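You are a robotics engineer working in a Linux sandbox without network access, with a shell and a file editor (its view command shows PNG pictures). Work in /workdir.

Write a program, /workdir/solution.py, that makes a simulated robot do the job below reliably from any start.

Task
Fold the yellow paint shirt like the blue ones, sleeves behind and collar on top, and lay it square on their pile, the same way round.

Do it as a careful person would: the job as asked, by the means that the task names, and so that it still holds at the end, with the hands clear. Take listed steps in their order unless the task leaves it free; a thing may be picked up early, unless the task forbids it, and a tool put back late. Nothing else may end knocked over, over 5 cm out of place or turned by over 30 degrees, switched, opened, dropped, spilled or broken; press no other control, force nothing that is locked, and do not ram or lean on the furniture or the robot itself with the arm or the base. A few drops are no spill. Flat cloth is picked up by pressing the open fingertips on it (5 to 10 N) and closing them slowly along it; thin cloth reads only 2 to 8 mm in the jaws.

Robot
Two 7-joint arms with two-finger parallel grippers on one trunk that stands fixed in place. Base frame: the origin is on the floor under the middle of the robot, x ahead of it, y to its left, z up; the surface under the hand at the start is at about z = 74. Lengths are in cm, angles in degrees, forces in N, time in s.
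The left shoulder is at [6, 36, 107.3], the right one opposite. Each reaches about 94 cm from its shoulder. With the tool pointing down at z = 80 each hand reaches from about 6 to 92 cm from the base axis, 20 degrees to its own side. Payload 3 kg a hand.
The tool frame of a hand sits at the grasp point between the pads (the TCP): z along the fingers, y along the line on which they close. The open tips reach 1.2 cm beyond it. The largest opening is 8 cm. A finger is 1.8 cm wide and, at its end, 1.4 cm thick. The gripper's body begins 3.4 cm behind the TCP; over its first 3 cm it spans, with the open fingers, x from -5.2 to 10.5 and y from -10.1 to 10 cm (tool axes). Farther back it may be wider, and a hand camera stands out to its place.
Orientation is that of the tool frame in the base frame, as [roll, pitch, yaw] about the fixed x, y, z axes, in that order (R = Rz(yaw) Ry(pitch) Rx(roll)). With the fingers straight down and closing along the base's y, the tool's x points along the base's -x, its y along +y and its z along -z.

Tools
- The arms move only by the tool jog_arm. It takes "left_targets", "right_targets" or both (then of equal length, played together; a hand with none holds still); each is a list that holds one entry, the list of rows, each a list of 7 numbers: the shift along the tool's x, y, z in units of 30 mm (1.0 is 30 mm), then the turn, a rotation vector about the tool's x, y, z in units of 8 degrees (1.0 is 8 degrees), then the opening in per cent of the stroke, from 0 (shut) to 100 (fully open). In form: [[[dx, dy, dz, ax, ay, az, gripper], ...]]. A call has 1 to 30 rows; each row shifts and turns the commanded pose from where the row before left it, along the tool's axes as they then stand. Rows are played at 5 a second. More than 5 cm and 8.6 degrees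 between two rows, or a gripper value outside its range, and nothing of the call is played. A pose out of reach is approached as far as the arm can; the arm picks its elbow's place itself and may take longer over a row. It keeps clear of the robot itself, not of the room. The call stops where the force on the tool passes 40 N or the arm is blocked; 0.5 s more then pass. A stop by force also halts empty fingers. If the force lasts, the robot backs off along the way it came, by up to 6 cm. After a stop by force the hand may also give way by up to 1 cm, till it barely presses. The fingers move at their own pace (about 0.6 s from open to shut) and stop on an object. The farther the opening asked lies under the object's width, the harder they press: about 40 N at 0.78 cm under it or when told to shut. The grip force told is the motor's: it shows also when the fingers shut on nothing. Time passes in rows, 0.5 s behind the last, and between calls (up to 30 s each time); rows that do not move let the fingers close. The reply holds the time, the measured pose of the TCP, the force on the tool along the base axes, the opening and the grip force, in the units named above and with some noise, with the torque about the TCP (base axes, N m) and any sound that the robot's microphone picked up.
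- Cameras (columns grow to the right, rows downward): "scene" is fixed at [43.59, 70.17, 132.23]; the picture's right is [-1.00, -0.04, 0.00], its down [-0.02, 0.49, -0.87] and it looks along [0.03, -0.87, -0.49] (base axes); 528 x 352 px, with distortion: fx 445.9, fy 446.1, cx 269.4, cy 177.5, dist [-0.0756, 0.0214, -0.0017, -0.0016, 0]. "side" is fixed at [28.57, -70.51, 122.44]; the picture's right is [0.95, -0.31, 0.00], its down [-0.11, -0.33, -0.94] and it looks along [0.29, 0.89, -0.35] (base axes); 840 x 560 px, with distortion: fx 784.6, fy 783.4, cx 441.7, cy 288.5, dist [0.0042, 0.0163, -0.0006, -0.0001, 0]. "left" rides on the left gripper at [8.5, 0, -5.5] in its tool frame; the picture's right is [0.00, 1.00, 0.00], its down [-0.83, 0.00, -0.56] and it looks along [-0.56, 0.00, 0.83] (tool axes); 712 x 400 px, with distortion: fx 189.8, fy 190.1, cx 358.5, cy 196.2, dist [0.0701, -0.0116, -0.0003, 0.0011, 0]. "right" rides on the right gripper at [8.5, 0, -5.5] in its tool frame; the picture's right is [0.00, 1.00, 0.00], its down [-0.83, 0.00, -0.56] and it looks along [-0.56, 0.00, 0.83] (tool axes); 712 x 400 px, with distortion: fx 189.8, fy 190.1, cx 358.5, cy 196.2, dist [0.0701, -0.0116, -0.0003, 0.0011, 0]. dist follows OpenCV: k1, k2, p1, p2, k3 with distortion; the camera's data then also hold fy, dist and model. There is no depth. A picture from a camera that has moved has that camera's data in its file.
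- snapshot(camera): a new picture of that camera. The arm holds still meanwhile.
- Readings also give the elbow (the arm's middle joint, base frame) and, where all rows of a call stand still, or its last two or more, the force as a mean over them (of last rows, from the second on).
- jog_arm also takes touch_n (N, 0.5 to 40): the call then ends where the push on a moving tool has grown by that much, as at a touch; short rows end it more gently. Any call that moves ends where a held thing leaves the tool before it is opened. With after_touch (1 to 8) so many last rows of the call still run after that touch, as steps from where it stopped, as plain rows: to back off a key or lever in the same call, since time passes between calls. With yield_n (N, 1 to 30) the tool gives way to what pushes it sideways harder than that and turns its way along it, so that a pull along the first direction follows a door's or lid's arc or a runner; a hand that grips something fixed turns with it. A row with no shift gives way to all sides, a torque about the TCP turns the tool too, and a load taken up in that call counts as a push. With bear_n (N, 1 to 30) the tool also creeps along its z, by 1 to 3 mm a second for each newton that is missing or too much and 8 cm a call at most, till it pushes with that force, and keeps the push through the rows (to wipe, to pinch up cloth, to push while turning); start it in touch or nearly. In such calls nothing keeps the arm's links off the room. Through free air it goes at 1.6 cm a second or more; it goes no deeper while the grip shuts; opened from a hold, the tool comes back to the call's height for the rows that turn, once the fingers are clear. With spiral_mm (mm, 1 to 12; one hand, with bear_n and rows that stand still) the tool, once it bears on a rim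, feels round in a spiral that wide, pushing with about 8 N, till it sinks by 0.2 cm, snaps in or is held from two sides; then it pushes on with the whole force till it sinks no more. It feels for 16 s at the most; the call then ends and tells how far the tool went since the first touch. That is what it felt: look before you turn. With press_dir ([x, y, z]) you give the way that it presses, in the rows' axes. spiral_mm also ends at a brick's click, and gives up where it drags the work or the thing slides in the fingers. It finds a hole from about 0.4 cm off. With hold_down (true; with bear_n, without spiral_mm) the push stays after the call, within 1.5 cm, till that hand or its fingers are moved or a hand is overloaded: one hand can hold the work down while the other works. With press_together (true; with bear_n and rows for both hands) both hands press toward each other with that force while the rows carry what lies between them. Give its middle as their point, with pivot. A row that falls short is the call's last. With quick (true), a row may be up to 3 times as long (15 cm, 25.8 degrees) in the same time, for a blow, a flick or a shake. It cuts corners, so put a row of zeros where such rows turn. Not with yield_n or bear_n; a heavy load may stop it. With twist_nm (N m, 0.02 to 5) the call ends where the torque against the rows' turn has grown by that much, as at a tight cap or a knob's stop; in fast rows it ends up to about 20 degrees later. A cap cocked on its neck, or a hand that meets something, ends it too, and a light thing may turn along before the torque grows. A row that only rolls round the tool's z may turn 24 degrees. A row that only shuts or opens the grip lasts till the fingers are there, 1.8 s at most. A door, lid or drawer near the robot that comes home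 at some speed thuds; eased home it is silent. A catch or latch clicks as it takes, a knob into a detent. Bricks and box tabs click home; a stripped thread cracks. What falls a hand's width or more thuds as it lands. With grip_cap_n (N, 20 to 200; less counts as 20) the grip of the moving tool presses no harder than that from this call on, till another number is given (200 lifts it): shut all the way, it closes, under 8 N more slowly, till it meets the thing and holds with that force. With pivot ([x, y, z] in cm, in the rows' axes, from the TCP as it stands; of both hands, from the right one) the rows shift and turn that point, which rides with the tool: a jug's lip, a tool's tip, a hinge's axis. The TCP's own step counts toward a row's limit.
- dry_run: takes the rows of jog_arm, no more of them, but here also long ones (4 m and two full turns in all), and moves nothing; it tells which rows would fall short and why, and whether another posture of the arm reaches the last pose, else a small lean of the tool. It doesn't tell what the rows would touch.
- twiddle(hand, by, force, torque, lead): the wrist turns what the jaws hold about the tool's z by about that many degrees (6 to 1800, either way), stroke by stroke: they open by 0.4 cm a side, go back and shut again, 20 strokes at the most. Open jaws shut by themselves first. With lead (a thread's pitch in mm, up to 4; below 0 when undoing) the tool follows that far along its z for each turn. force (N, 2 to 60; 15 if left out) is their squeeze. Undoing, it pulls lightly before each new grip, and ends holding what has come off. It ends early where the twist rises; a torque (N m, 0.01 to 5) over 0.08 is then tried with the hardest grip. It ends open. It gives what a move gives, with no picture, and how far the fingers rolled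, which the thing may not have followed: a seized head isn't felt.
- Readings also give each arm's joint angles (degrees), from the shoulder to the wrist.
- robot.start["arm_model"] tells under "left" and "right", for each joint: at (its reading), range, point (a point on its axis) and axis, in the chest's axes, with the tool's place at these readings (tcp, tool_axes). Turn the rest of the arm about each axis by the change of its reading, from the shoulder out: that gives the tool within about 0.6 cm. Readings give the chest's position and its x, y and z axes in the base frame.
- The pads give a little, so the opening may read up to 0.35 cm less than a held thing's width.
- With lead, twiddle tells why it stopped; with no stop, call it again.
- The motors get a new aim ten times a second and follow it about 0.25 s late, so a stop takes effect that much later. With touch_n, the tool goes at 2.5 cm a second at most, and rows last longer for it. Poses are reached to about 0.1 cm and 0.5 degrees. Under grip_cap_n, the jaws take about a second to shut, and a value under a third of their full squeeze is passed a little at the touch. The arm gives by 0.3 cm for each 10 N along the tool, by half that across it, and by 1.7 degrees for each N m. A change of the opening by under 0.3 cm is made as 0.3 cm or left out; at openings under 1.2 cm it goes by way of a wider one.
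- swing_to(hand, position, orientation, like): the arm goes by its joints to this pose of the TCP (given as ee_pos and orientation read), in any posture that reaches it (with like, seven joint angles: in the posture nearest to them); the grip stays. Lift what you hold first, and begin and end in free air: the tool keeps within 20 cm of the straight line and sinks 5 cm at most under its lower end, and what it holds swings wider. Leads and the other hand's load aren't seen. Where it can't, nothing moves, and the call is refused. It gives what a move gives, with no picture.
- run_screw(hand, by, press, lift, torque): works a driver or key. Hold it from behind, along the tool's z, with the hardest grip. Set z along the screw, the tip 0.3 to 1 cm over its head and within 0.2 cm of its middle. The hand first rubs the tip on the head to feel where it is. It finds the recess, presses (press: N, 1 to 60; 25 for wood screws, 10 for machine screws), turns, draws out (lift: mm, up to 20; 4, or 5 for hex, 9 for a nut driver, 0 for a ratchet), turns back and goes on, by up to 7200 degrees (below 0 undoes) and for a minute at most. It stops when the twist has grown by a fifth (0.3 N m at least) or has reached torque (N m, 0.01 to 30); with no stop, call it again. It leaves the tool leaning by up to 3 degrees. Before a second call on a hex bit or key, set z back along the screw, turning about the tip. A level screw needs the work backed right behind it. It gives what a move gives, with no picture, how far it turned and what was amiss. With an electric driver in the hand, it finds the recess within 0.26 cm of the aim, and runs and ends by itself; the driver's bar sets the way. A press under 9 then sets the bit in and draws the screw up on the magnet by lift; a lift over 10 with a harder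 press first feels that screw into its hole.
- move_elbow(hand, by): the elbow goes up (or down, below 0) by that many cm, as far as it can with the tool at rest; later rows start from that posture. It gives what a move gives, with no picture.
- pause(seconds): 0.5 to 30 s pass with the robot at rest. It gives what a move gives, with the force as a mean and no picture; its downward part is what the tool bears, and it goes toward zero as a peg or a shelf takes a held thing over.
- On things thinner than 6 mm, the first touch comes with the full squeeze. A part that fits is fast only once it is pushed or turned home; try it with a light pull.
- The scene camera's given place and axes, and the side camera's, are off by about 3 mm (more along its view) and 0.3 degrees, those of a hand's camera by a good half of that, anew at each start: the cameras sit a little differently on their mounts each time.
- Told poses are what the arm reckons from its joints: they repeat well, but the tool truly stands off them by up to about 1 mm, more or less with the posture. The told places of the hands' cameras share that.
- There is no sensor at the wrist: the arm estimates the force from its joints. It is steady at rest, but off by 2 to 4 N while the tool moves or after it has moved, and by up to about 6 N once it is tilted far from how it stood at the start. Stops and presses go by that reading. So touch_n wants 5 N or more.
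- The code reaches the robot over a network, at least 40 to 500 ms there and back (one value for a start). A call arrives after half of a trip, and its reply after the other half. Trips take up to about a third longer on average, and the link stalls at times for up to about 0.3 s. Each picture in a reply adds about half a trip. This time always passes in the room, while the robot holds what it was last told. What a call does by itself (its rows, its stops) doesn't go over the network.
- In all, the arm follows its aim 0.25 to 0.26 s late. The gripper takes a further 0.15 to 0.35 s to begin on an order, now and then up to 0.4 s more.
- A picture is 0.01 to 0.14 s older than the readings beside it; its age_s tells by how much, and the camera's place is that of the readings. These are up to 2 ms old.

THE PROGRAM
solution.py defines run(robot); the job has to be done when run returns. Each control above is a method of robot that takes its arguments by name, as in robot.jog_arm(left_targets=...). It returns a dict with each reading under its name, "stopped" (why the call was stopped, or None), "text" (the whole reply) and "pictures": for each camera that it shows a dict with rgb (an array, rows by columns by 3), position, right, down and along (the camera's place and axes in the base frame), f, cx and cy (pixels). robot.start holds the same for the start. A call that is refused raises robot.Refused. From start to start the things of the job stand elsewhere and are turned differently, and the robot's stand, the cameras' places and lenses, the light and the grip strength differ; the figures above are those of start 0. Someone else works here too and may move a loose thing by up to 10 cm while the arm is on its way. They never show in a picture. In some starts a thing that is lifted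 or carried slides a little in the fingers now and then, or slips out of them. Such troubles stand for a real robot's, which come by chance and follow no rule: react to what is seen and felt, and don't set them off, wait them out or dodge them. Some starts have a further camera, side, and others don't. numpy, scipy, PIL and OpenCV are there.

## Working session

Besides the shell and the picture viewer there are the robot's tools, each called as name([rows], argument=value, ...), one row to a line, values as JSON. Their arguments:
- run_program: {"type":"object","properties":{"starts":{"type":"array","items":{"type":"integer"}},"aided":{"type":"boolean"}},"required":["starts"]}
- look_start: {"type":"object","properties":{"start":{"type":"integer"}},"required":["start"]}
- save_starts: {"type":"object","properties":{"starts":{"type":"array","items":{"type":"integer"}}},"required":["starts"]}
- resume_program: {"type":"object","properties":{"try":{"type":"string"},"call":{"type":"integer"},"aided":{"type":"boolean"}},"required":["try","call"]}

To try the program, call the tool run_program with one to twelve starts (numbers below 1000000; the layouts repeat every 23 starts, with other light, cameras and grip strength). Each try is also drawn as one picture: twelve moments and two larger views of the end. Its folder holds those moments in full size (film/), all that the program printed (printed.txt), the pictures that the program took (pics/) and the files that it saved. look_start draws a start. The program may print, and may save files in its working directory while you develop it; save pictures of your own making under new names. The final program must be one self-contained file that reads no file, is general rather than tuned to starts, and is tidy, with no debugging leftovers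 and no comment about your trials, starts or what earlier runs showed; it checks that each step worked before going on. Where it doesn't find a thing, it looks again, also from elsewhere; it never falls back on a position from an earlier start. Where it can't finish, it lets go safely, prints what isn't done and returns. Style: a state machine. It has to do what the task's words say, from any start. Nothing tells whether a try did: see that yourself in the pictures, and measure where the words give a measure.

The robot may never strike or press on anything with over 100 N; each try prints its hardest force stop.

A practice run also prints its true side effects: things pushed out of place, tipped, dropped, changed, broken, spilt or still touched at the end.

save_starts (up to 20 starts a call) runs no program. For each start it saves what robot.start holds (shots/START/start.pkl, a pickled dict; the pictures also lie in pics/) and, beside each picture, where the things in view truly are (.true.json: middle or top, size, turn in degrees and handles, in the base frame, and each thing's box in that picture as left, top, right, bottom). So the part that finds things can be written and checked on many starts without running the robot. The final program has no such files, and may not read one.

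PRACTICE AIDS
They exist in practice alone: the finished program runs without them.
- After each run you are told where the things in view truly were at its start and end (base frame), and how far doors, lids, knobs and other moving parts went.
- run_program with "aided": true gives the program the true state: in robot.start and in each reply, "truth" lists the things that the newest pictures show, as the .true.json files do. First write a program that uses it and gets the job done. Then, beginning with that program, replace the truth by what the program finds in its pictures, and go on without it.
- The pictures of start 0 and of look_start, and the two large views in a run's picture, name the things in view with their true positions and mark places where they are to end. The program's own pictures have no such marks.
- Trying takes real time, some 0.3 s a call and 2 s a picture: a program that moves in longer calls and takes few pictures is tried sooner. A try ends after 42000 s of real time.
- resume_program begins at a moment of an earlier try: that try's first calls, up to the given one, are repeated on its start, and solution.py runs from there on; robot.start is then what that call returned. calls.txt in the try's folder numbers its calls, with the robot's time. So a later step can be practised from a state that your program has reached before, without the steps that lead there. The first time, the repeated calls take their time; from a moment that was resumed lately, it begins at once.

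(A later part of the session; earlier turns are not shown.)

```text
  [12] T centre=[52.7, 13.9, 74.8] corners=[[29.7, 21.2, 74.2], [30.5, 4.0, 74.9], [72.7, 7.0, 74.4], [71.5, 23.3, 74.8]] top_z=76.9 own_corners=[[29.6, 16.5, 74.2], [30.0, 10.9, 74.1], [62.1, 21.2, 74.1], [64.5, 7.5, 75.4]] neck=[72.7, 14.8, 74.2]
strip 43.3 by 17.3 cm at (51.2, 14.0) at 3.5 degrees, fill 1.00, print 102 cm2 at [7.1, -0.3]
  [14] 45.5  | l [50.4, 19.1, 81.0] Fz0.6 g5.26 | r [51.1, 8.6, 80.9] Fz0.1 g5.18
  [15] T centre=[52.7, 13.9, 74.8] corners=[[29.7, 21.2, 74.2], [30.5, 4.0, 74.9], [72.7, 7.0, 74.4], [71.5, 23.3, 74.8]] top_z=76.9 own_corners=[[29.6, 16.5, 74.2], [30.0, 10.9, 74.1], [62.1, 21.2, 74.1], [64.5, 7.5, 75.4]] neck=[72.7, 14.8, 74.2]
  [17] 47.6  | l [50.4, 19.1, 76.6] Fz1.0 g5.26 | r [51.0, 8.7, 76.6] Fz-0.5 g5.18
  [18] 49.2 bear_n=8  | l [50.4, 19.0, 76.1] Fz2.8 g5.26 | r [51.1, 9.0, 75.8] Fz7.4 g5.18
  [19] 57.6 bear_n=8  | l [50.4, 18.8, 75.8] Fz9.2 g0.72 | r [51.1, 9.2, 75.8] Fz9.4 g0.74
  [20] 60.7  | l [50.5, 19.2, 100.8] Fz0.4 g0.7 | r [51.1, 8.8, 100.6] Fz-0.3 g0.74
  [21] 65.9  | l [51.3, -33.7, 102.2] Fz0.3 g0.67 | r [46.5, -43.0, 102.1] Fz-0.8 g0.73
  [22] T centre=[50.3, -38.5, 92.5] corners=[[44.7, -44.4, 97.0], [51.7, -46.0, 81.5], [59.9, -33.6, 83.9], [51.0, -29.5, 84.0]] top_z=103.0 own_corners=[[53.3, -33.2, 81.6], [47.4, -38.9, 82.4], [48.1, -36.9, 86.6], [50.0, -43.6, 87.5]] neck=[52.9, -38.2, 81.5]
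pile (47.4, -37.5) at -25.3 degrees 0.6350904799370575
  [24] 72.5  | l [40.8, -28.5, 81.1] Fz2.5 g0.66 | r [36.2, -37.9, 81.1] Fz0.5 g0.71
  [25] 74.8  | l [40.2, -28.5, 81.1] Fz0.3 g2.76 | r [35.9, -37.8, 81.1] Fz0.7 g2.81
  [26] 77.0  | l [42.4, -25.1, 87.3] Fz2.4 g2.76 | r [34.5, -41.4, 87.2] Fz0.4 g2.81
  [27] 81.5  | l [44.9, 12.0, 103.8] Fz1.9 g8.0 | r [49.2, -38.3, 107.2] Fz-0.4 g8.0
  [28] T centre=[46.1, -37.0, 79.6] corners=[[33.4, -39.3, 80.5], [52.5, -49.8, 78.9], [59.9, -33.8, 79.8], [41.5, -25.9, 80.6]] top_z=81.8 own_corners=[[58.4, -35.6, 78.9], [51.3, -42.0, 79.4], [51.1, -38.3, 79.0], [48.6, -44.5, 80.5]] neck=[56.2, -42.6, 78.3]
packet 21.9 by 18.7 cm at (46.6, -36.9) at -25.8 degrees, fill 0.95, print 113 cm2 at [-3.2, -0.6] [-1.03550425  0.14180314]

start 17: the program ran to its end; ended at 73 s after 30 calls; force stops 0; side effects: none; picture: runs/012_start17/film.png
truly, at the start (base frame, cm): yellow paint shirt middle [53.6, 14.8, 74.2], its own corners (two of the hem, then the upper outer ends) [[30.4, 31.4, 74.2], [30.5, -1.9, 74.2], [65.0, -10.3, 74.2], [65.0, 40.1, 74.2]], the middle of its top edge [73.9, 14.9, 74.2], 100% lying open; folded blue paint shirt middle [53.7, -36.7, 77.1], turned -113.0 degrees; folded blue paint shirt middle [54.6, -36.3, 75.0], turned -116.0 degrees
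truly, at the end (base frame, cm): yellow paint shirt middle [52.4, -36.4, 79.5], its own corners (two of the hem, then the upper outer ends) [[62.1, -37.4, 79.4], [59.4, -44.4, 78.8], [59.6, -37.9, 79.2], [54.9, -41.8, 79.7]], the middle of its top edge [63.2, -39.5, 78.4], 28% lying open; folded blue paint shirt middle [53.7, -36.7, 77.1], turned -113.0 degrees; folded blue paint shirt middle [54.6, -36.3, 75.0], turned -116.0 degrees
g0.32
  [8] 30.9  | l [70.0, -10.0, 77.6] Fz-1.0 g0.36 | r [32.9, -11.9, 77.4] Fz0.1 g0.32
  [9] 34.8  | l [68.6, 21.6, 76.5] Fz1.0 g0.36 | r [31.0, 19.7, 76.7] Fz1.9 g0.32
  [10] 36.1  | l [68.6, 21.9, 76.8] Fz-1.4 g2.4 | r [31.0, 20.0, 76.7] Fz1.4 g2.44
  [11] 39.7  | l [50.9, 29.4, 103.9] Fz-2.0 g5.16 | r [52.7, -4.6, 104.1] Fz-1.3 g5.24
  [12] T centre=[53.3, 14.0, 74.7] corners=[[30.2, 21.2, 74.2], [31.0, 3.9, 74.5], [73.0, 6.6, 74.9], [72.0, 23.2, 75.6]] top_z=77.0 own_corners=[[30.2, 16.6, 74.2], [30.7, 11.0, 74.1], [64.0, 21.1, 74.1], [65.2, 8.1, 75.3]] neck=[73.1, 15.6, 74.2]
strip 42.8 by 17.8 cm at (51.6, 14.2) at 3.0 degrees, fill 1.00, print 106 cm2 at [7.1, -0.1]
  [14] 41.8  | l [51.0, 19.5, 81.0] Fz1.0 g5.16 | r [51.7, 9.0, 80.9] Fz0.6 g5.24
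  [15] T centre=[53.3, 14.0, 74.7] corners=[[30.2, 21.2, 74.2], [31.0, 3.9, 74.5], [73.0, 6.6, 74.9], [72.0, 23.2, 75.6]] top_z=77.0 own_corners=[[30.2, 16.6, 74.2], [30.7, 11.0, 74.1], [64.0, 21.1, 74.1], [65.2, 8.1, 75.3]] neck=[73.1, 15.6, 74.2]
  [17] 43.4  | l [51.2, 19.2, 76.7] Fz-1.1 g5.16 | r [51.6, 9.0, 76.6] Fz-0.5 g5.24
  [18] 44.8 bear_n=8  | l [51.2, 19.0, 75.7] Fz10.7 g5.16 | r [51.6, 9.2, 75.9] Fz4.2 g5.24
  [19] 53.1 bear_n=8  | l [51.2, 18.9, 75.8] Fz7.6 g0.72 | r [51.6, 9.4, 75.8] Fz7.9 g0.64
  [20] 55.9  | l [51.2, 19.3, 100.7] Fz-1.8 g0.72 | r [51.6, 8.8, 100.6] Fz1.3 g0.64
  [21] 59.6  | l [57.7, -32.4, 102.4] Fz-1.9 g0.72 | r [53.7, -42.0, 102.1] Fz1.7 g0.6
  [22] T centre=[57.4, -37.2, 92.6] corners=[[50.8, -41.1, 82.2], [58.7, -45.5, 87.0], [66.6, -30.9, 85.2], [58.8, -29.6, 102.4]] top_z=103.5 own_corners=[[58.0, -34.1, 82.2], [56.1, -39.3, 81.4], [58.2, -34.3, 85.8], [56.6, -40.9, 88.2]] neck=[60.6, -35.2, 82.4]
pile (53.8, -36.5) at -22.2 degrees 0.669772583701832
  [24] 66.0  | l [46.6, -27.9, 80.9] Fz0.2 g0.68 | r [42.7, -37.6, 80.9] Fz2.8 g0.48
  [25] 67.3  | l [46.3, -27.8, 81.1] Fz-0.8 g2.8 | r [42.3, -37.4, 81.0] Fz1.2 g2.8
  [26] 69.0  | l [47.8, -24.5, 87.3] Fz-1.2 g2.8 | r [41.1, -41.1, 87.2] Fz0.3 g2.8
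  [27] 73.0  | l [44.9, 12.0, 104.0] Fz-2.4 g8.0 | r [55.8, -37.3, 107.1] Fz-0.6 g8.0
  [28] T centre=[52.4, -36.4, 79.5] corners=[[40.1, -40.5, 80.1], [57.4, -48.9, 78.8], [65.1, -30.6, 78.6], [46.5, -25.2, 80.3]] top_z=82.1 own_corners=[[62.1, -37.4, 79.4], [59.4, -44.4, 78.8], [59.6, -37.9, 79.2], [54.9, -41.8, 79.7]] neck=[63.2, -39.5, 78.4]
packet 21.4 by 19.5 cm at (52.9, -36.2) at -24.2 degrees, fill 0.95, print 108 cm2 at [-3.4, -0.1] [-0.98323333 -0.00615623]

start 13: the program ran to its end; ended at 74 s after 30 calls; force stops 0; side effects: none; picture: runs/012_start13/film.png
truly, at the start (base frame, cm): yellow paint shirt middle [52.2, 3.5, 74.2], its own corners (two of the hem, then the upper outer ends) [[28.5, 19.4, 74.2], [29.6, -13.8, 74.2], [64.5, -21.3, 74.3], [62.9, 29.1, 74.3]], the middle of its top edge [72.5, 4.2, 74.2], 100% lying open; folded blue paint shirt middle [51.4, -38.4, 77.1], turned -89.0 degrees; folded blue paint shirt middle [52.5, -38.1, 75.0], turned -92.0 degrees
truly, at the end (base frame, cm): yellow paint shirt middle [50.2, -38.5, 79.7], its own corners (two of the hem, then the upper outer ends) [[60.5, -34.3, 78.3], [56.6, -40.8, 79.6], [55.6, -40.5, 79.8], [55.0, -44.5, 81.4]], the middle of its top edge [61.4, -38.2, 78.3], 27% lying open; folded blue paint shirt middle [51.4, -38.4, 77.1], turned -89.0 degrees; folded blue paint shirt middle [52.5, -38.1, 75.0], turned -92.0 degrees
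  [8] 28.1  | l [70.2, -10.1, 77.6] Fz-0.8 g0.38 | r [32.9, -12.0, 77.6] Fz1.2 g0.4
  [9] 32.3  | l [68.4, 21.7, 76.7] Fz-1.3 g0.38 | r [31.1, 19.7, 76.7] Fz-0.5 g0.4
  [10] 33.8  | l [68.6, 21.8, 76.7] Fz-1.0 g2.37 | r [31.1, 19.8, 76.7] Fz-0.3 g2.39
  [11] 38.1  | l [50.8, 29.4, 104.0] Fz-1.9 g5.14 | r [52.4, -4.5, 104.2] Fz1.1 g5.27
  [12] T centre=[52.7, 13.9, 74.7] corners=[[29.3, 21.1, 74.7], [30.3, 4.3, 75.3], [72.6, 7.8, 75.0], [71.6, 23.8, 75.1]] top_z=76.2 own_corners=[[29.5, 14.2, 74.2], [30.1, 10.4, 74.1], [63.2, 20.3, 74.1], [64.5, 7.5, 75.5]] neck=[72.5, 15.9, 74.2]
strip 43.1 by 18.1 cm at (50.9, 14.1) at 2.5 degrees, fill 0.99, print 102 cm2 at [7.0, 0.9]
  [14] 40.8  | l [50.4, 19.3, 81.0] Fz-1.0 g5.14 | r [50.8, 9.0, 81.0] Fz2.2 g5.27
  [15] T centre=[52.7, 13.9, 74.7] corners=[[29.3, 21.1, 74.7], [30.3, 4.3, 75.3], [72.6, 7.8, 75.0], [71.6, 23.8, 75.1]] top_z=76.2 own_corners=[[29.5, 14.2, 74.2], [30.1, 10.4, 74.1], [63.2, 20.3, 74.1], [64.5, 7.5, 75.5]] neck=[72.5, 15.9, 74.2]
  [17] 42.5  | l [50.4, 19.3, 76.6] Fz-0.6 g5.14 | r [50.9, 8.8, 76.6] Fz1.3 g5.27
  [18] 44.5 bear_n=8  | l [50.3, 19.0, 75.8] Fz4.1 g5.14 | r [50.8, 9.1, 75.9] Fz3.2 g5.17
  [19] 52.0 bear_n=8  | l [50.5, 18.9, 75.8] Fz7.8 g0.71 | r [50.9, 9.3, 75.8] Fz7.9 g0.78
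  [20] 54.9  | l [50.3, 19.3, 100.6] Fz-0.9 g0.65 | r [51.0, 8.8, 100.6] Fz-1.1 g0.78
  [21] 59.3  | l [53.5, -32.8, 102.0] Fz-3.3 g0.65 | r [53.6, -43.2, 102.1] Fz-2.0 g0.76
  [22] T centre=[54.8, -38.1, 92.4] corners=[[52.9, -45.9, 99.2], [58.8, -45.3, 86.2], [60.1, -30.5, 82.4], [52.0, -29.7, 82.4]] top_z=103.1 own_corners=[[54.1, -34.0, 81.0], [51.2, -40.5, 82.8], [52.2, -39.4, 85.9], [57.3, -43.7, 88.4]] neck=[56.3, -36.8, 81.3]
pile (51.4, -38.2) at -0.3 degrees 0.6493998736576121
  [24] 65.3  | l [41.4, -32.8, 81.0] Fz-1.3 g0.63 | r [41.4, -43.2, 81.0] Fz1.5 g0.76
  [25] 66.7  | l [41.1, -33.0, 81.1] Fz-2.6 g2.83 | r [41.0, -43.4, 81.1] Fz0.1 g2.75
  [26] 68.6  | l [41.4, -29.1, 87.2] Fz-4.1 g2.83 | r [41.4, -47.1, 87.1] Fz-0.8 g2.75
  [27] 72.9  | l [45.1, 12.0, 103.9] Fz-1.2 g8.0 | r [53.4, -38.2, 107.2] Fz-0.3 g7.98
  [28] T centre=[50.2, -38.5, 79.7] corners=[[39.7, -46.0, 80.5], [61.3, -45.9, 80.3], [61.5, -29.5, 79.4], [41.6, -29.7, 81.1]] top_z=82.1 own_corners=[[60.5, -34.3, 78.3], [56.6, -40.8, 79.6], [55.6, -40.5, 79.8], [55.0, -44.5, 81.4]] neck=[61.4, -38.2, 78.3]
packet 21.8 by 18.3 cm at (50.8, -38.1) at -2.3 degrees, fill 0.96, print 107 cm2 at [-3.1, 0.4] [-0.5970451   0.05273042]

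start 5: the program ran to its end; ended at 66 s after 30 calls; force stops 0; side effects: none; picture: runs/012_start5/film.png
truly, at the start (base frame, cm): yellow paint shirt middle [59.4, 7.8, 74.2], its own corners (two of the hem, then the upper outer ends) [[32.5, 17.2, 74.2], [41.9, -14.8, 74.2], [77.6, -13.2, 74.3], [63.2, 35.2, 74.3]], the middle of its top edge [78.8, 13.5, 74.2], 100% lying open; folded blue paint shirt middle [48.1, -35.0, 77.1], turned -117.0 degrees; folded blue paint shirt middle [49.0, -34.6, 75.0], turned -119.0 degrees
truly, at the end (base frame, cm): yellow paint shirt middle [46.7, -34.6, 79.5], its own corners (two of the hem, then the upper outer ends) [[55.3, -35.1, 79.7], [52.8, -42.4, 79.3], [52.6, -37.9, 80.0], [50.9, -37.2, 81.2]], the middle of its top edge [56.2, -39.5, 78.3], 30% lying open; folded blue paint shirt middle [48.1, -35.0, 77.1], turned -117.0 degrees; folded blue paint shirt middle [49.0, -34.6, 75.0], turned -119.0 degrees
2
  [8] 21.6  | l [70.1, -10.0, 77.5] Fz0.8 g0.37 | r [32.6, -11.9, 77.5] Fz0.4 g0.32
  [9] 25.8  | l [68.6, 24.8, 76.8] Fz1.0 g0.37 | r [31.0, 22.9, 76.6] Fz0.8 g0.32
  [10] 27.3  | l [68.4, 25.1, 76.6] Fz0.4 g2.38 | r [30.9, 23.1, 76.7] Fz-0.9 g2.43
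  [11] 31.7  | l [50.7, 31.7, 104.0] Fz-0.9 g5.29 | r [52.6, -2.2, 104.1] Fz0.0 g5.15
  [12] T centre=[52.8, 16.5, 74.6] corners=[[29.5, 24.3, 74.6], [30.5, 5.8, 74.9], [72.5, 9.3, 74.4], [71.2, 26.9, 75.4]] top_z=76.0 own_corners=[[29.6, 18.4, 74.2], [30.3, 11.5, 74.1], [62.4, 22.5, 74.1], [64.4, 11.6, 75.0]] neck=[72.7, 18.3, 74.2]
strip 43.4 by 19.6 cm at (51.2, 16.3) at 3.5 degrees, fill 0.99, print 107 cm2 at [7.0, 0.4]
  [14] 34.0  | l [50.4, 21.7, 81.2] Fz0.9 g5.29 | r [51.0, 10.8, 81.0] Fz1.7 g5.15
  [15] T centre=[52.8, 16.5, 74.6] corners=[[29.5, 24.3, 74.6], [30.5, 5.8, 74.9], [72.5, 9.3, 74.4], [71.2, 26.9, 75.4]] top_z=76.0 own_corners=[[29.6, 18.4, 74.2], [30.3, 11.5, 74.1], [62.4, 22.5, 74.1], [64.4, 11.6, 75.0]] neck=[72.7, 18.3, 74.2]
  [17] 35.4  | l [50.4, 21.8, 76.5] Fz1.8 g5.29 | r [51.1, 10.8, 76.6] Fz-1.4 g5.15
  [18] 37.3 bear_n=8  | l [50.4, 21.7, 75.9] Fz4.3 g5.17 | r [51.1, 11.2, 75.8] Fz6.8 g5.15
  [19] 45.4 bear_n=8  | l [50.5, 21.6, 75.8] Fz8.2 g0.77 | r [51.2, 11.2, 75.8] Fz8.5 g0.75
  [20] 48.2  | l [50.4, 21.8, 100.7] Fz0.3 g0.77 | r [51.1, 10.6, 100.6] Fz-0.8 g0.7
  [21] 52.2  | l [52.2, -30.8, 102.2] Fz1.5 g0.75 | r [47.5, -40.8, 102.1] Fz0.3 g0.66
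  [22] T centre=[51.0, -36.2, 92.2] corners=[[44.7, -41.3, 89.6], [49.8, -47.2, 84.7], [58.9, -30.6, 82.8], [53.6, -27.5, 101.2]] top_z=102.9 own_corners=[[51.6, -32.2, 82.4], [48.8, -38.5, 81.4], [50.5, -35.6, 85.3], [51.1, -36.4, 86.2]] neck=[52.4, -36.9, 81.3]
pile (48.1, -34.9) at -25.2 degrees 0.5824637906868089
  [24] 58.0  | l [41.5, -25.7, 81.0] Fz2.9 g0.73 | r [36.8, -35.5, 81.1] Fz1.1 g0.66
  [25] 59.4  | l [41.2, -25.4, 81.0] Fz2.1 g2.82 | r [36.4, -35.5, 81.0] Fz0.1 g2.75
  [26] 61.2  | l [42.9, -22.5, 87.1] Fz1.6 g2.82 | r [35.2, -38.7, 87.2] Fz0.3 g2.75
  [27] 65.2  | l [45.0, 12.0, 104.1] Fz0.3 g7.97 | r [50.0, -35.8, 107.2] Fz0.2 g7.96
  [28] T centre=[46.7, -34.6, 79.5] corners=[[34.3, -38.3, 79.9], [50.2, -48.5, 78.5], [60.4, -29.9, 79.3], [42.2, -21.7, 80.4]] top_z=81.7 own_corners=[[55.3, -35.1, 79.7], [52.8, -42.4, 79.3], [52.6, -37.9, 80.0], [50.9, -37.2, 81.2]] neck=[56.2, -39.5, 78.3]
packet 21.4 by 20.5 cm at (46.8, -34.7) at -28.2 degrees, fill 0.96, print 108 cm2 at [-3.0, 0.1] [-1.32013988 -0.40122112]

start 22: the program ran to its end; ended at 83 s after 30 calls; force stops 0; side effects: none; picture: runs/012_start22/film.png
truly, at the start (base frame, cm): yellow paint shirt middle [57.1, 7.4, 74.2], its own corners (two of the hem, then the upper outer ends) [[31.2, 19.3, 74.2], [37.6, -13.4, 74.2], [73.3, -15.1, 74.3], [63.4, 34.4, 74.3]], the middle of its top edge [77.0, 11.4, 74.2], 100% lying open; folded blue paint shirt middle [51.5, -39.3, 77.1], turned -110.0 degrees; folded blue paint shirt middle [52.4, -38.9, 75.0], turned -113.0 degrees
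truly, at the end (base frame, cm): yellow paint shirt middle [50.5, -38.8, 79.4], its own corners (two of the hem, then the upper outer ends) [[63.4, -37.2, 78.8], [57.1, -46.1, 79.7], [57.0, -39.5, 78.8], [54.9, -43.8, 79.8]], the middle of its top edge [60.8, -43.6, 79.0], 29% lying open; folded blue paint shirt middle [51.5, -39.3, 77.1], turned -110.0 degrees; folded blue paint shirt middle [52.4, -38.9, 75.0], turned -113.0 degrees
8.6  | l [70.2, -9.9, 77.6] Fz-0.1 g0.42 | r [32.8, -11.8, 77.4] Fz0.7 g0.46
  [9] 33.3  | l [68.2, 24.7, 76.6] Fz-0.1 g0.42 | r [31.1, 22.8, 76.6] Fz0.7 g0.46
  [10] 35.0  | l [68.4, 25.1, 76.6] Fz-1.3 g2.39 | r [31.0, 23.1, 76.6] Fz1.5 g2.36
  [11] 39.7  | l [50.7, 31.9, 104.0] Fz-0.5 g5.28 | r [52.5, -2.1, 104.2] Fz0.7 g5.24
  [12] T centre=[52.5, 16.9, 74.7] corners=[[29.2, 24.3, 75.9], [30.4, 6.1, 75.0], [72.7, 11.1, 75.1], [71.3, 25.8, 75.8]] top_z=76.2 own_corners=[[29.1, 18.3, 74.2], [30.0, 12.8, 74.1], [62.9, 23.5, 74.1], [64.0, 11.4, 75.0]] neck=[72.4, 18.2, 74.2]
strip 43.3 by 18.8 cm at (51.1, 17.0) at 3.5 degrees, fill 0.99, print 108 cm2 at [6.8, 0.2]
  [14] 43.5  | l [50.4, 22.6, 80.9] Fz-0.8 g5.28 | r [50.9, 11.4, 80.9] Fz-1.0 g5.24
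  [15] T centre=[52.5, 16.9, 74.7] corners=[[29.2, 24.3, 75.9], [30.4, 6.1, 75.0], [72.7, 11.1, 75.1], [71.3, 25.8, 75.8]] top_z=76.2 own_corners=[[29.1, 18.3, 74.2], [30.0, 12.8, 74.1], [62.9, 23.5, 74.1], [64.0, 11.4, 75.0]] neck=[72.4, 18.2, 74.2]
  [17] 46.3  | l [50.3, 22.4, 76.6] Fz0.0 g5.28 | r [51.0, 11.5, 76.6] Fz-0.2 g5.24
  [18] 48.7 bear_n=8  | l [50.4, 22.1, 75.8] Fz7.2 g5.17 | r [51.1, 11.7, 75.8] Fz7.0 g5.24
  [19] 56.9 bear_n=8  | l [50.4, 22.0, 75.8] Fz8.1 g0.68 | r [51.1, 11.9, 75.8] Fz8.4 g0.8
  [20] 60.1  | l [50.2, 22.5, 100.6] Fz-1.3 g0.68 | r [51.0, 11.3, 100.5] Fz-1.5 g0.76
  [21] 65.0  | l [55.4, -34.6, 102.2] Fz-1.3 g0.65 | r [51.5, -44.9, 102.2] Fz0.5 g0.72
  [22] T centre=[54.6, -40.3, 92.3] corners=[[48.4, -47.1, 82.4], [55.5, -49.9, 86.9], [62.1, -33.4, 83.3], [54.8, -32.2, 81.7]] top_z=102.8 own_corners=[[56.0, -35.9, 80.7], [51.9, -42.7, 81.8], [54.9, -37.8, 86.1], [53.4, -43.7, 87.3]] neck=[57.0, -40.5, 81.2]
pile (51.7, -38.8) at -20.3 degrees 0.6395038467577328
  [24] 72.1  | l [44.3, -30.3, 81.1] Fz-0.7 g0.61 | r [40.5, -40.5, 81.0] Fz0.2 g0.72
  [25] 73.8  | l [44.0, -30.0, 81.1] Fz1.3 g2.81 | r [40.1, -40.4, 81.1] Fz0.5 g2.81
  [26] 76.2  | l [45.4, -27.0, 87.2] Fz-0.4 g2.81 | r [39.2, -43.8, 87.2] Fz1.2 g2.81
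  [27] 80.5  | l [45.1, 12.0, 104.0] Fz-1.0 g8.02 | r [53.6, -39.6, 107.2] Fz0.5 g8.02
  [28] T centre=[50.5, -38.8, 79.4] corners=[[37.6, -42.7, 79.9], [56.7, -50.9, 82.7], [63.5, -33.1, 79.7], [44.6, -27.6, 79.9]] top_z=82.8 own_corners=[[63.4, -37.2, 78.8], [57.1, -46.1, 79.7], [57.0, -39.5, 78.8], [54.9, -43.8, 79.8]] neck=[60.8, -43.6, 79.0]
packet 22.6 by 20.1 cm at (51.3, -39.4) at -20.8 degrees, fill 0.95, print 105 cm2 at [-3.9, 0.1] [-0.18720434 -0.63789   ]

start 11: the program ran to its end; ended at 73 s after 30 calls; force stops 0; side effects: none; picture: runs/012_start11/film.png
truly, at the start (base frame, cm): yellow paint shirt middle [54.7, 6.6, 74.2], its own corners (two of the hem, then the upper outer ends) [[35.6, 27.8, 74.2], [28.5, -4.8, 74.2], [60.5, -20.5, 74.3], [71.3, 28.8, 74.3]], the middle of its top edge [74.5, 2.2, 74.2], 100% lying open; folded blue paint shirt middle [50.0, -44.2, 77.1], turned -100.0 degrees; folded blue paint shirt middle [51.0, -44.4, 75.0], turned -103.0 degrees
truly, at the end (base frame, cm): yellow paint shirt middle [48.6, -43.8, 79.7], its own corners (two of the hem, then the upper outer ends) [[55.9, -43.7, 79.3], [54.9, -48.8, 79.1], [54.2, -49.6, 79.3], [53.5, -48.2, 81.9]], the middle of its top edge [59.1, -44.7, 78.7], 27% lying open; folded blue paint shirt middle [50.0, -44.2, 77.1], turned -100.0 degrees; folded blue paint shirt middle [51.0, -44.4, 75.0], turned -103.0 degrees
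  [8] 26.9  | l [70.3, -9.8, 77.3] Fz1.0 g0.35 | r [33.0, -11.8, 77.5] Fz0.5 g0.38
  [9] 31.3  | l [68.5, 24.8, 76.5] Fz0.7 g0.35 | r [31.0, 22.8, 76.5] Fz-1.2 g0.38
  [10] 32.6  | l [68.4, 25.1, 76.8] Fz0.7 g2.35 | r [31.0, 23.1, 76.6] Fz-1.0 g2.38
  [11] 36.2  | l [50.6, 31.7, 104.0] Fz1.0 g5.16 | r [52.6, -2.2, 104.0] Fz0.5 g5.19
  [12] T centre=[52.3, 16.6, 74.7] corners=[[29.1, 24.2, 74.6], [29.8, 6.4, 75.3], [73.9, 11.7, 74.8], [70.7, 26.4, 74.7]] top_z=76.4 own_corners=[[29.1, 18.4, 74.2], [29.7, 12.6, 74.2], [62.1, 22.9, 74.1], [64.4, 11.5, 75.3]] neck=[72.3, 17.1, 74.2]
strip 43.7 by 18.8 cm at (50.7, 16.3) at 2.5 degrees, fill 0.98, print 99 cm2 at [7.0, 0.2]
  [14] 38.7  | l [49.7, 21.7, 81.0] Fz-0.2 g5.16 | r [50.4, 10.7, 80.9] Fz0.4 g5.19
  [15] T centre=[52.3, 16.6, 74.7] corners=[[29.1, 24.2, 74.6], [29.8, 6.4, 75.3], [73.9, 11.7, 74.8], [70.7, 26.4, 74.7]] top_z=76.4 own_corners=[[29.1, 18.4, 74.2], [29.7, 12.6, 74.2], [62.1, 22.9, 74.1], [64.4, 11.5, 75.3]] neck=[72.3, 17.1, 74.2]
  [17] 40.1  | l [49.8, 21.7, 76.6] Fz-1.2 g5.16 | r [50.3, 10.7, 76.7] Fz-1.1 g5.19
  [18] 41.5 bear_n=8  | l [49.8, 21.5, 75.8] Fz5.9 g5.16 | r [50.4, 10.9, 75.9] Fz5.1 g5.19
  [19] 50.8 bear_n=8  | l [49.8, 21.4, 75.8] Fz8.3 g0.75 | r [50.4, 11.2, 75.9] Fz8.7 g0.67
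  [20] 53.6  | l [49.8, 21.8, 100.6] Fz-2.4 g0.75 | r [50.3, 10.7, 100.5] Fz-1.0 g0.64
  [21] 58.1  | l [52.8, -39.4, 102.4] Fz1.4 g0.7 | r [51.0, -50.3, 102.5] Fz0.3 g0.64
  [22] T centre=[53.0, -44.8, 92.6] corners=[[46.0, -46.2, 84.0], [51.6, -53.8, 101.4], [59.5, -37.3, 83.3], [53.1, -36.0, 102.4]] top_z=103.4 own_corners=[[52.0, -42.1, 82.8], [49.3, -47.4, 82.8], [51.2, -48.5, 84.9], [55.0, -48.6, 88.2]] neck=[54.5, -44.1, 81.3]
pile (49.9, -44.0) at -8.3 degrees 0.7097331240188383
  [24] 64.7  | l [40.9, -37.2, 80.9] Fz1.7 g0.7 | r [39.2, -48.0, 81.0] Fz2.8 g0.64
  [25] 66.0  | l [40.5, -37.0, 81.1] Fz0.5 g2.81 | r [38.9, -48.0, 81.0] Fz0.3 g2.84
  [26] 67.9  | l [41.2, -33.7, 87.2] Fz-0.4 g2.81 | r [38.7, -51.5, 87.2] Fz0.5 g2.84
  [27] 72.1  | l [45.1, 11.9, 104.2] Fz0.7 g8.0 | r [51.8, -44.3, 107.2] Fz-0.8 g7.95
  [28] T centre=[48.6, -43.8, 79.7] corners=[[38.1, -51.0, 79.8], [59.1, -51.2, 79.8], [60.4, -35.5, 78.8], [40.2, -33.3, 80.0]] top_z=82.6 own_corners=[[55.9, -43.7, 79.3], [54.9, -48.8, 79.1], [54.2, -49.6, 79.3], [53.5, -48.2, 81.9]] neck=[59.1, -44.7, 78.7]
packet 22.0 by 18.9 cm at (48.8, -43.7) at -8.3 degrees, fill 0.97, print 108 cm2 at [-3.0, 0.1] [-1.11342681  0.18354356]

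start 4: the program crashed; ended at 63 s after 21 calls; force stops 0; side effects: paint shirt is still touched; picture: runs/012_start4/film.png
truly, at the start (base frame, cm): yellow paint shirt middle [55.7, 6.9, 74.2], its own corners (two of the hem, then the upper outer ends) [[35.4, 27.0, 74.2], [30.2, -5.9, 74.2], [63.1, -19.8, 74.3], [71.0, 30.0, 74.3]], the middle of its top edge [75.7, 3.7, 74.2], 100% lying open; folded blue paint shirt middle [53.1, -42.8, 77.1], turned -63.0 degrees; folded blue paint shirt middle [53.7, -42.3, 75.0], turned -66.0 degrees
truly, at the end (base frame, cm): yellow paint shirt middle [57.1, -20.3, 92.3], its own corners (two of the hem, then the upper outer ends) [[54.5, -15.4, 81.3], [55.5, -23.1, 81.8], [54.8, -18.0, 86.3], [59.5, -24.6, 88.2]], the middle of its top edge [58.2, -20.8, 81.3], 10% lying open; folded blue paint shirt middle [53.1, -42.8, 77.1], turned -63.0 degrees; folded blue paint shirt middle [53.7, -42.3, 75.0], turned -66.0 degrees
5.9, 110.4] Fz-2.3 g0.42
  [8] 31.1  | l [70.5, -9.9, 77.4] Fz0.7 g0.39 | r [32.8, -11.8, 77.4] Fz-2.7 g0.42
  [9] 35.2  | l [68.3, 22.9, 76.6] Fz1.1 g0.39 | r [30.9, 20.9, 76.6] Fz-4.0 g0.42
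  [10] 36.5  | l [68.5, 23.0, 76.6] Fz-0.3 g2.38 | r [31.1, 21.1, 76.7] Fz-4.0 g2.42
  [11] 40.7  | l [50.9, 30.4, 104.0] Fz-0.4 g5.31 | r [52.5, -3.8, 103.9] Fz-1.7 g5.22
  [12] T centre=[52.6, 15.6, 74.8] corners=[[29.5, 22.9, 75.0], [30.5, 5.7, 74.2], [74.5, 10.9, 74.9], [71.3, 24.6, 75.0]] top_z=76.4 own_corners=[[29.2, 17.4, 74.2], [29.8, 12.8, 74.2], [60.9, 23.0, 74.1], [63.8, 9.5, 74.5]] neck=[72.6, 15.8, 74.2]
strip 43.3 by 17.9 cm at (51.2, 15.5) at 3.0 degrees, fill 0.97, print 101 cm2 at [7.0, -0.6]
  [14] 43.0  | l [50.4, 22.0, 80.9] Fz1.4 g5.31 | r [51.1, 9.0, 80.9] Fz-2.2 g5.22
  [15] T centre=[52.6, 15.6, 74.8] corners=[[29.5, 22.9, 75.0], [30.5, 5.7, 74.2], [74.5, 10.9, 74.9], [71.3, 24.6, 75.0]] top_z=76.4 own_corners=[[29.2, 17.4, 74.2], [29.8, 12.8, 74.2], [60.9, 23.0, 74.1], [63.8, 9.5, 74.5]] neck=[72.6, 15.8, 74.2]
  [17] 44.8  | l [50.4, 22.0, 76.6] Fz-0.2 g5.21 | r [51.1, 9.0, 76.6] Fz-2.9 g5.22
  [18] 46.2 bear_n=8  | l [50.4, 21.9, 75.8] Fz1.8 g5.21 | r [51.2, 9.1, 75.6] Fz9.0 g5.22
  [19] 54.4 bear_n=8  | l [50.4, 21.8, 75.7] Fz8.0 g0.69 | r [51.1, 9.1, 75.7] Fz7.9 g0.68
  [20] 57.7  | l [50.4, 22.1, 100.7] Fz-2.8 g0.69 | r [51.2, 9.0, 100.4] Fz-2.5 g0.66
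  [21] 63.4  | l [55.0, -12.4, 102.2] Fz0.3 g0.68 | r [58.6, -27.5, 102.2] Fz-2.0 g0.65
Traceback (most recent call last):
  File "solution.py", line 614, in run
    _run2(robot)
    ~~~~~^^^^^^^
  File "solution.py", line 600, in run
    def run(robot): _run(_Spy(robot))
                    ~~~~^^^^^^^^^^^^^
  File "solution.py", line 576, in run
    state = state()
  File "solution.py", line 550, in carry
    arms.move(across(Place(58, -5, self.pile.heading / 2), TABLE + 28),
    ~~~~~~~~~^^^^^^^^^^^^^^^^^^^^^^^^^^^^^^^^^^^^^^^^^^^^^^^^^^^^^^^^^^
  File "solution.py", line 382, in move
    raise Trouble(f"a move ended {miss:.1f} cm short ({self.reading['stopped'] or 'no stop'})")
<run_path>.Trouble: a move ended 23.9 cm short (no stop)

start 9: the program crashed; ended at 65 s after 21 calls; force stops 0; side effects: paint shirt is still touched; picture: runs/012_start9/film.png
truly, at the start (base frame, cm): yellow paint shirt middle [56.3, 12.5, 74.2], its own corners (two of the hem, then the upper outer ends) [[40.0, 35.9, 74.2], [28.9, 4.5, 74.2], [58.7, -15.1, 74.3], [75.5, 32.5, 74.3]], the middle of its top edge [75.4, 5.8, 74.2], 100% lying open; folded blue paint shirt middle [47.5, -37.7, 77.1], turned -90.0 degrees; folded blue paint shirt middle [48.5, -37.4, 75.0], turned -92.0 degrees
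truly, at the end (base frame, cm): yellow paint shirt middle [54.3, -23.2, 91.9], its own corners (two of the hem, then the upper outer ends) [[53.7, -18.6, 81.5], [53.7, -25.4, 81.7], [53.4, -21.5, 85.1], [54.9, -25.0, 84.9]], the middle of its top edge [55.4, -23.5, 81.3], 9% lying open; folded blue paint shirt middle [47.5, -37.7, 77.1], turned -90.0 degrees; folded blue paint shirt middle [48.5, -37.4, 75.0], turned -92.0 degrees
.9, 25.9, 110.7] Fz0.5 g0.35
  [8] 30.1  | l [70.3, -9.8, 77.4] Fz-0.8 g0.35 | r [32.9, -11.8, 77.4] Fz-0.4 g0.35
  [9] 34.4  | l [68.5, 22.8, 76.5] Fz-0.9 g0.35 | r [31.1, 20.9, 76.6] Fz1.5 g0.35
  [10] 36.0  | l [68.5, 23.1, 76.7] Fz-2.2 g2.35 | r [31.0, 21.2, 76.6] Fz0.4 g2.35
  [11] 40.0  | l [50.8, 30.4, 103.9] Fz-1.7 g5.15 | r [52.6, -3.6, 104.2] Fz0.6 g5.15
  [12] T centre=[52.9, 15.0, 74.7] corners=[[29.5, 21.9, 75.0], [30.6, 4.8, 74.8], [72.8, 7.7, 74.5], [73.8, 22.2, 74.4]] top_z=76.3 own_corners=[[29.8, 15.2, 74.2], [30.3, 11.7, 74.2], [63.3, 22.5, 74.1], [64.9, 9.4, 74.8]] neck=[72.7, 16.7, 74.2]
strip 43.3 by 17.4 cm at (51.4, 14.7) at 4.5 degrees, fill 0.99, print 98 cm2 at [7.0, -0.0]
  [14] 43.4  | l [50.3, 21.2, 81.0] Fz-0.5 g5.15 | r [51.5, 8.2, 80.8] Fz0.5 g5.15
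  [15] T centre=[52.9, 15.0, 74.7] corners=[[29.5, 21.9, 75.0], [30.6, 4.8, 74.8], [72.8, 7.7, 74.5], [73.8, 22.2, 74.4]] top_z=76.3 own_corners=[[29.8, 15.2, 74.2], [30.3, 11.7, 74.2], [63.3, 22.5, 74.1], [64.9, 9.4, 74.8]] neck=[72.7, 16.7, 74.2]
  [17] 45.8  | l [50.4, 21.2, 76.6] Fz-0.9 g5.15 | r [51.4, 8.2, 76.8] Fz-0.5 g5.15
  [18] 47.4 bear_n=8  | l [50.4, 21.1, 75.7] Fz5.6 g5.15 | r [51.5, 8.4, 75.8] Fz5.4 g5.15
  [19] 55.1 bear_n=8  | l [50.5, 21.0, 75.7] Fz8.0 g0.78 | r [51.5, 8.4, 75.7] Fz9.1 g0.45
  [20] 58.7  | l [50.3, 21.3, 100.6] Fz-1.7 g0.75 | r [51.5, 8.2, 100.4] Fz-0.6 g0.45
  [21] 65.0  | l [54.0, -16.4, 102.1] Fz1.5 g0.72 | r [52.9, -30.8, 102.1] Fz-1.0 g0.45
Traceback (most recent call last):
  File "solution.py", line 614, in run
    _run2(robot)
    ~~~~~^^^^^^^
  File "solution.py", line 600, in run
    def run(robot): _run(_Spy(robot))
                    ~~~~^^^^^^^^^^^^^
  File "solution.py", line 576, in run
    state = state()
  File "solution.py", line 550, in carry
    arms.move(across(Place(58, -5, self.pile.heading / 2), TABLE + 28),
    ~~~~~~~~~^^^^^^^^^^^^^^^^^^^^^^^^^^^^^^^^^^^^^^^^^^^^^^^^^^^^^^^^^^
  File "solution.py", line 382, in move
    raise Trouble(f"a move ended {miss:.1f} cm short ({self.reading['stopped'] or 'no stop'})")
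<run_path>.Trouble: a move ended 14.9 cm short (no stop)

start 10: the program ran to its end; ended at 71 s after 30 calls; force stops 0; side effects: none; picture: runs/012_start10/film.png
truly, at the start (base frame, cm): yellow paint shirt middle [51.3, -7.8, 74.2], its own corners (two of the hem, then the upper outer ends) [[28.6, 9.4, 74.2], [27.7, -23.8, 74.2], [62.1, -33.3, 74.3], [63.4, 17.1, 74.3]], the middle of its top edge [71.6, -8.3, 74.2], 100% lying open; folded blue paint shirt middle [43.3, -48.7, 77.1], turned -95.0 degrees; folded blue paint shirt middle [44.3, -48.9, 75.0], turned -98.0 degrees
truly, at the end (base frame, cm): yellow paint shirt middle [42.1, -48.6, 79.7], its own corners (two of the hem, then the upper outer ends) [[51.3, -45.4, 78.6], [51.1, -51.9, 79.2], [48.2, -47.2, 79.2], [47.3, -52.0, 80.7]], the middle of its top edge [52.3, -48.2, 78.3], 28% lying open; folded blue paint shirt middle [43.3, -48.7, 77.1], turned -95.0 degrees; folded blue paint shirt middle [44.3, -48.9, 75.0], turned -98.0 degrees
truly, parts that move: door lever turns from 0 (shut) to 40 (open) degrees: -0 at the start, -0 to -0 on the way, -0 at the end
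g0.34
  [8] 28.2  | l [70.1, -9.9, 77.5] Fz0.6 g0.38 | r [32.6, -12.0, 77.5] Fz-1.3 g0.34
  [9] 32.1  | l [68.7, 22.8, 76.6] Fz0.7 g0.38 | r [31.1, 21.0, 76.7] Fz-0.7 g0.34
  [10] 33.4  | l [68.5, 23.2, 76.7] Fz0.1 g2.38 | r [31.0, 21.1, 76.7] Fz-0.6 g2.44
  [11] 37.7  | l [50.8, 30.3, 103.9] Fz0.4 g5.17 | r [52.7, -3.7, 104.0] Fz0.5 g5.24
  [12] T centre=[52.7, 15.1, 74.7] corners=[[29.6, 22.6, 74.3], [30.4, 4.6, 75.0], [72.6, 7.7, 74.8], [71.4, 24.6, 75.5]] top_z=77.0 own_corners=[[29.6, 18.0, 74.2], [30.2, 11.3, 74.1], [62.9, 21.8, 74.1], [64.6, 9.7, 75.2]] neck=[72.5, 16.8, 74.2]
strip 43.0 by 18.7 cm at (51.3, 15.0) at 3.0 degrees, fill 0.99, print 101 cm2 at [6.9, 0.1]
  [14] 39.9  | l [50.6, 21.5, 81.0] Fz1.1 g5.17 | r [51.2, 8.6, 81.0] Fz0.5 g5.24
  [15] T centre=[52.7, 15.1, 74.7] corners=[[29.6, 22.6, 74.3], [30.4, 4.6, 75.0], [72.6, 7.7, 74.8], [71.4, 24.6, 75.5]] top_z=77.0 own_corners=[[29.6, 18.0, 74.2], [30.2, 11.3, 74.1], [62.9, 21.8, 74.1], [64.6, 9.7, 75.2]] neck=[72.5, 16.8, 74.2]
  [17] 41.1  | l [50.6, 21.4, 76.6] Fz0.6 g5.17 | r [51.4, 8.4, 76.7] Fz0.3 g5.24
  [18] 42.5 bear_n=8  | l [50.6, 21.4, 75.8] Fz4.5 g5.17 | r [51.3, 8.5, 75.9] Fz2.1 g5.24
  [19] 50.7 bear_n=8  | l [50.7, 21.3, 75.7] Fz8.3 g0.72 | r [51.4, 8.6, 75.7] Fz8.2 g0.73
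  [20] 53.4  | l [50.7, 21.4, 100.8] Fz0.0 g0.72 | r [51.5, 8.4, 100.8] Fz-1.3 g0.72
  [21] 58.2  | l [46.0, -42.4, 102.2] Fz-1.4 g0.7 | r [44.5, -55.3, 102.2] Fz-2.7 g0.68
  [22] T centre=[45.9, -49.0, 93.0] corners=[[42.3, -55.8, 93.6], [48.0, -58.0, 83.8], [53.1, -42.8, 84.9], [46.9, -40.6, 101.3]] top_z=103.7 own_corners=[[44.7, -46.0, 82.2], [44.9, -50.4, 82.4], [43.0, -47.5, 86.1], [47.1, -50.8, 88.6]] neck=[45.3, -47.5, 82.6]
pile (43.4, -48.4) at -1.7 degrees 0.7415180684866656
  [24] 64.0  | l [33.7, -41.7, 80.9] Fz2.5 g0.7 | r [33.2, -54.6, 81.0] Fz-2.3 g0.69
  [25] 65.3  | l [33.3, -41.6, 81.1] Fz-0.6 g2.79 | r [32.9, -54.6, 81.1] Fz-0.8 g2.79
  [26] 67.0  | l [33.6, -39.1, 87.2] Fz0.1 g2.79 | r [33.1, -57.1, 87.2] Fz-1.6 g2.79
  [27] 71.0  | l [44.9, 12.0, 104.0] Fz-1.1 g8.0 | r [45.4, -48.5, 107.2] Fz-0.4 g8.0
  [28] T centre=[42.1, -48.6, 79.7] corners=[[33.4, -39.7, 79.8], [32.7, -56.6, 78.9], [51.0, -59.8, 78.2], [51.6, -38.6, 78.8]] top_z=82.1 own_corners=[[51.3, -45.4, 78.6], [51.1, -51.9, 79.2], [48.2, -47.2, 79.2], [47.3, -52.0, 80.7]] neck=[52.3, -48.2, 78.3]
packet 21.1 by 20.0 cm at (42.2, -48.8) at -1.7 degrees, fill 0.92, print 113 cm2 at [-3.5, -0.1] [-1.1306196  -0.37364304]
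```

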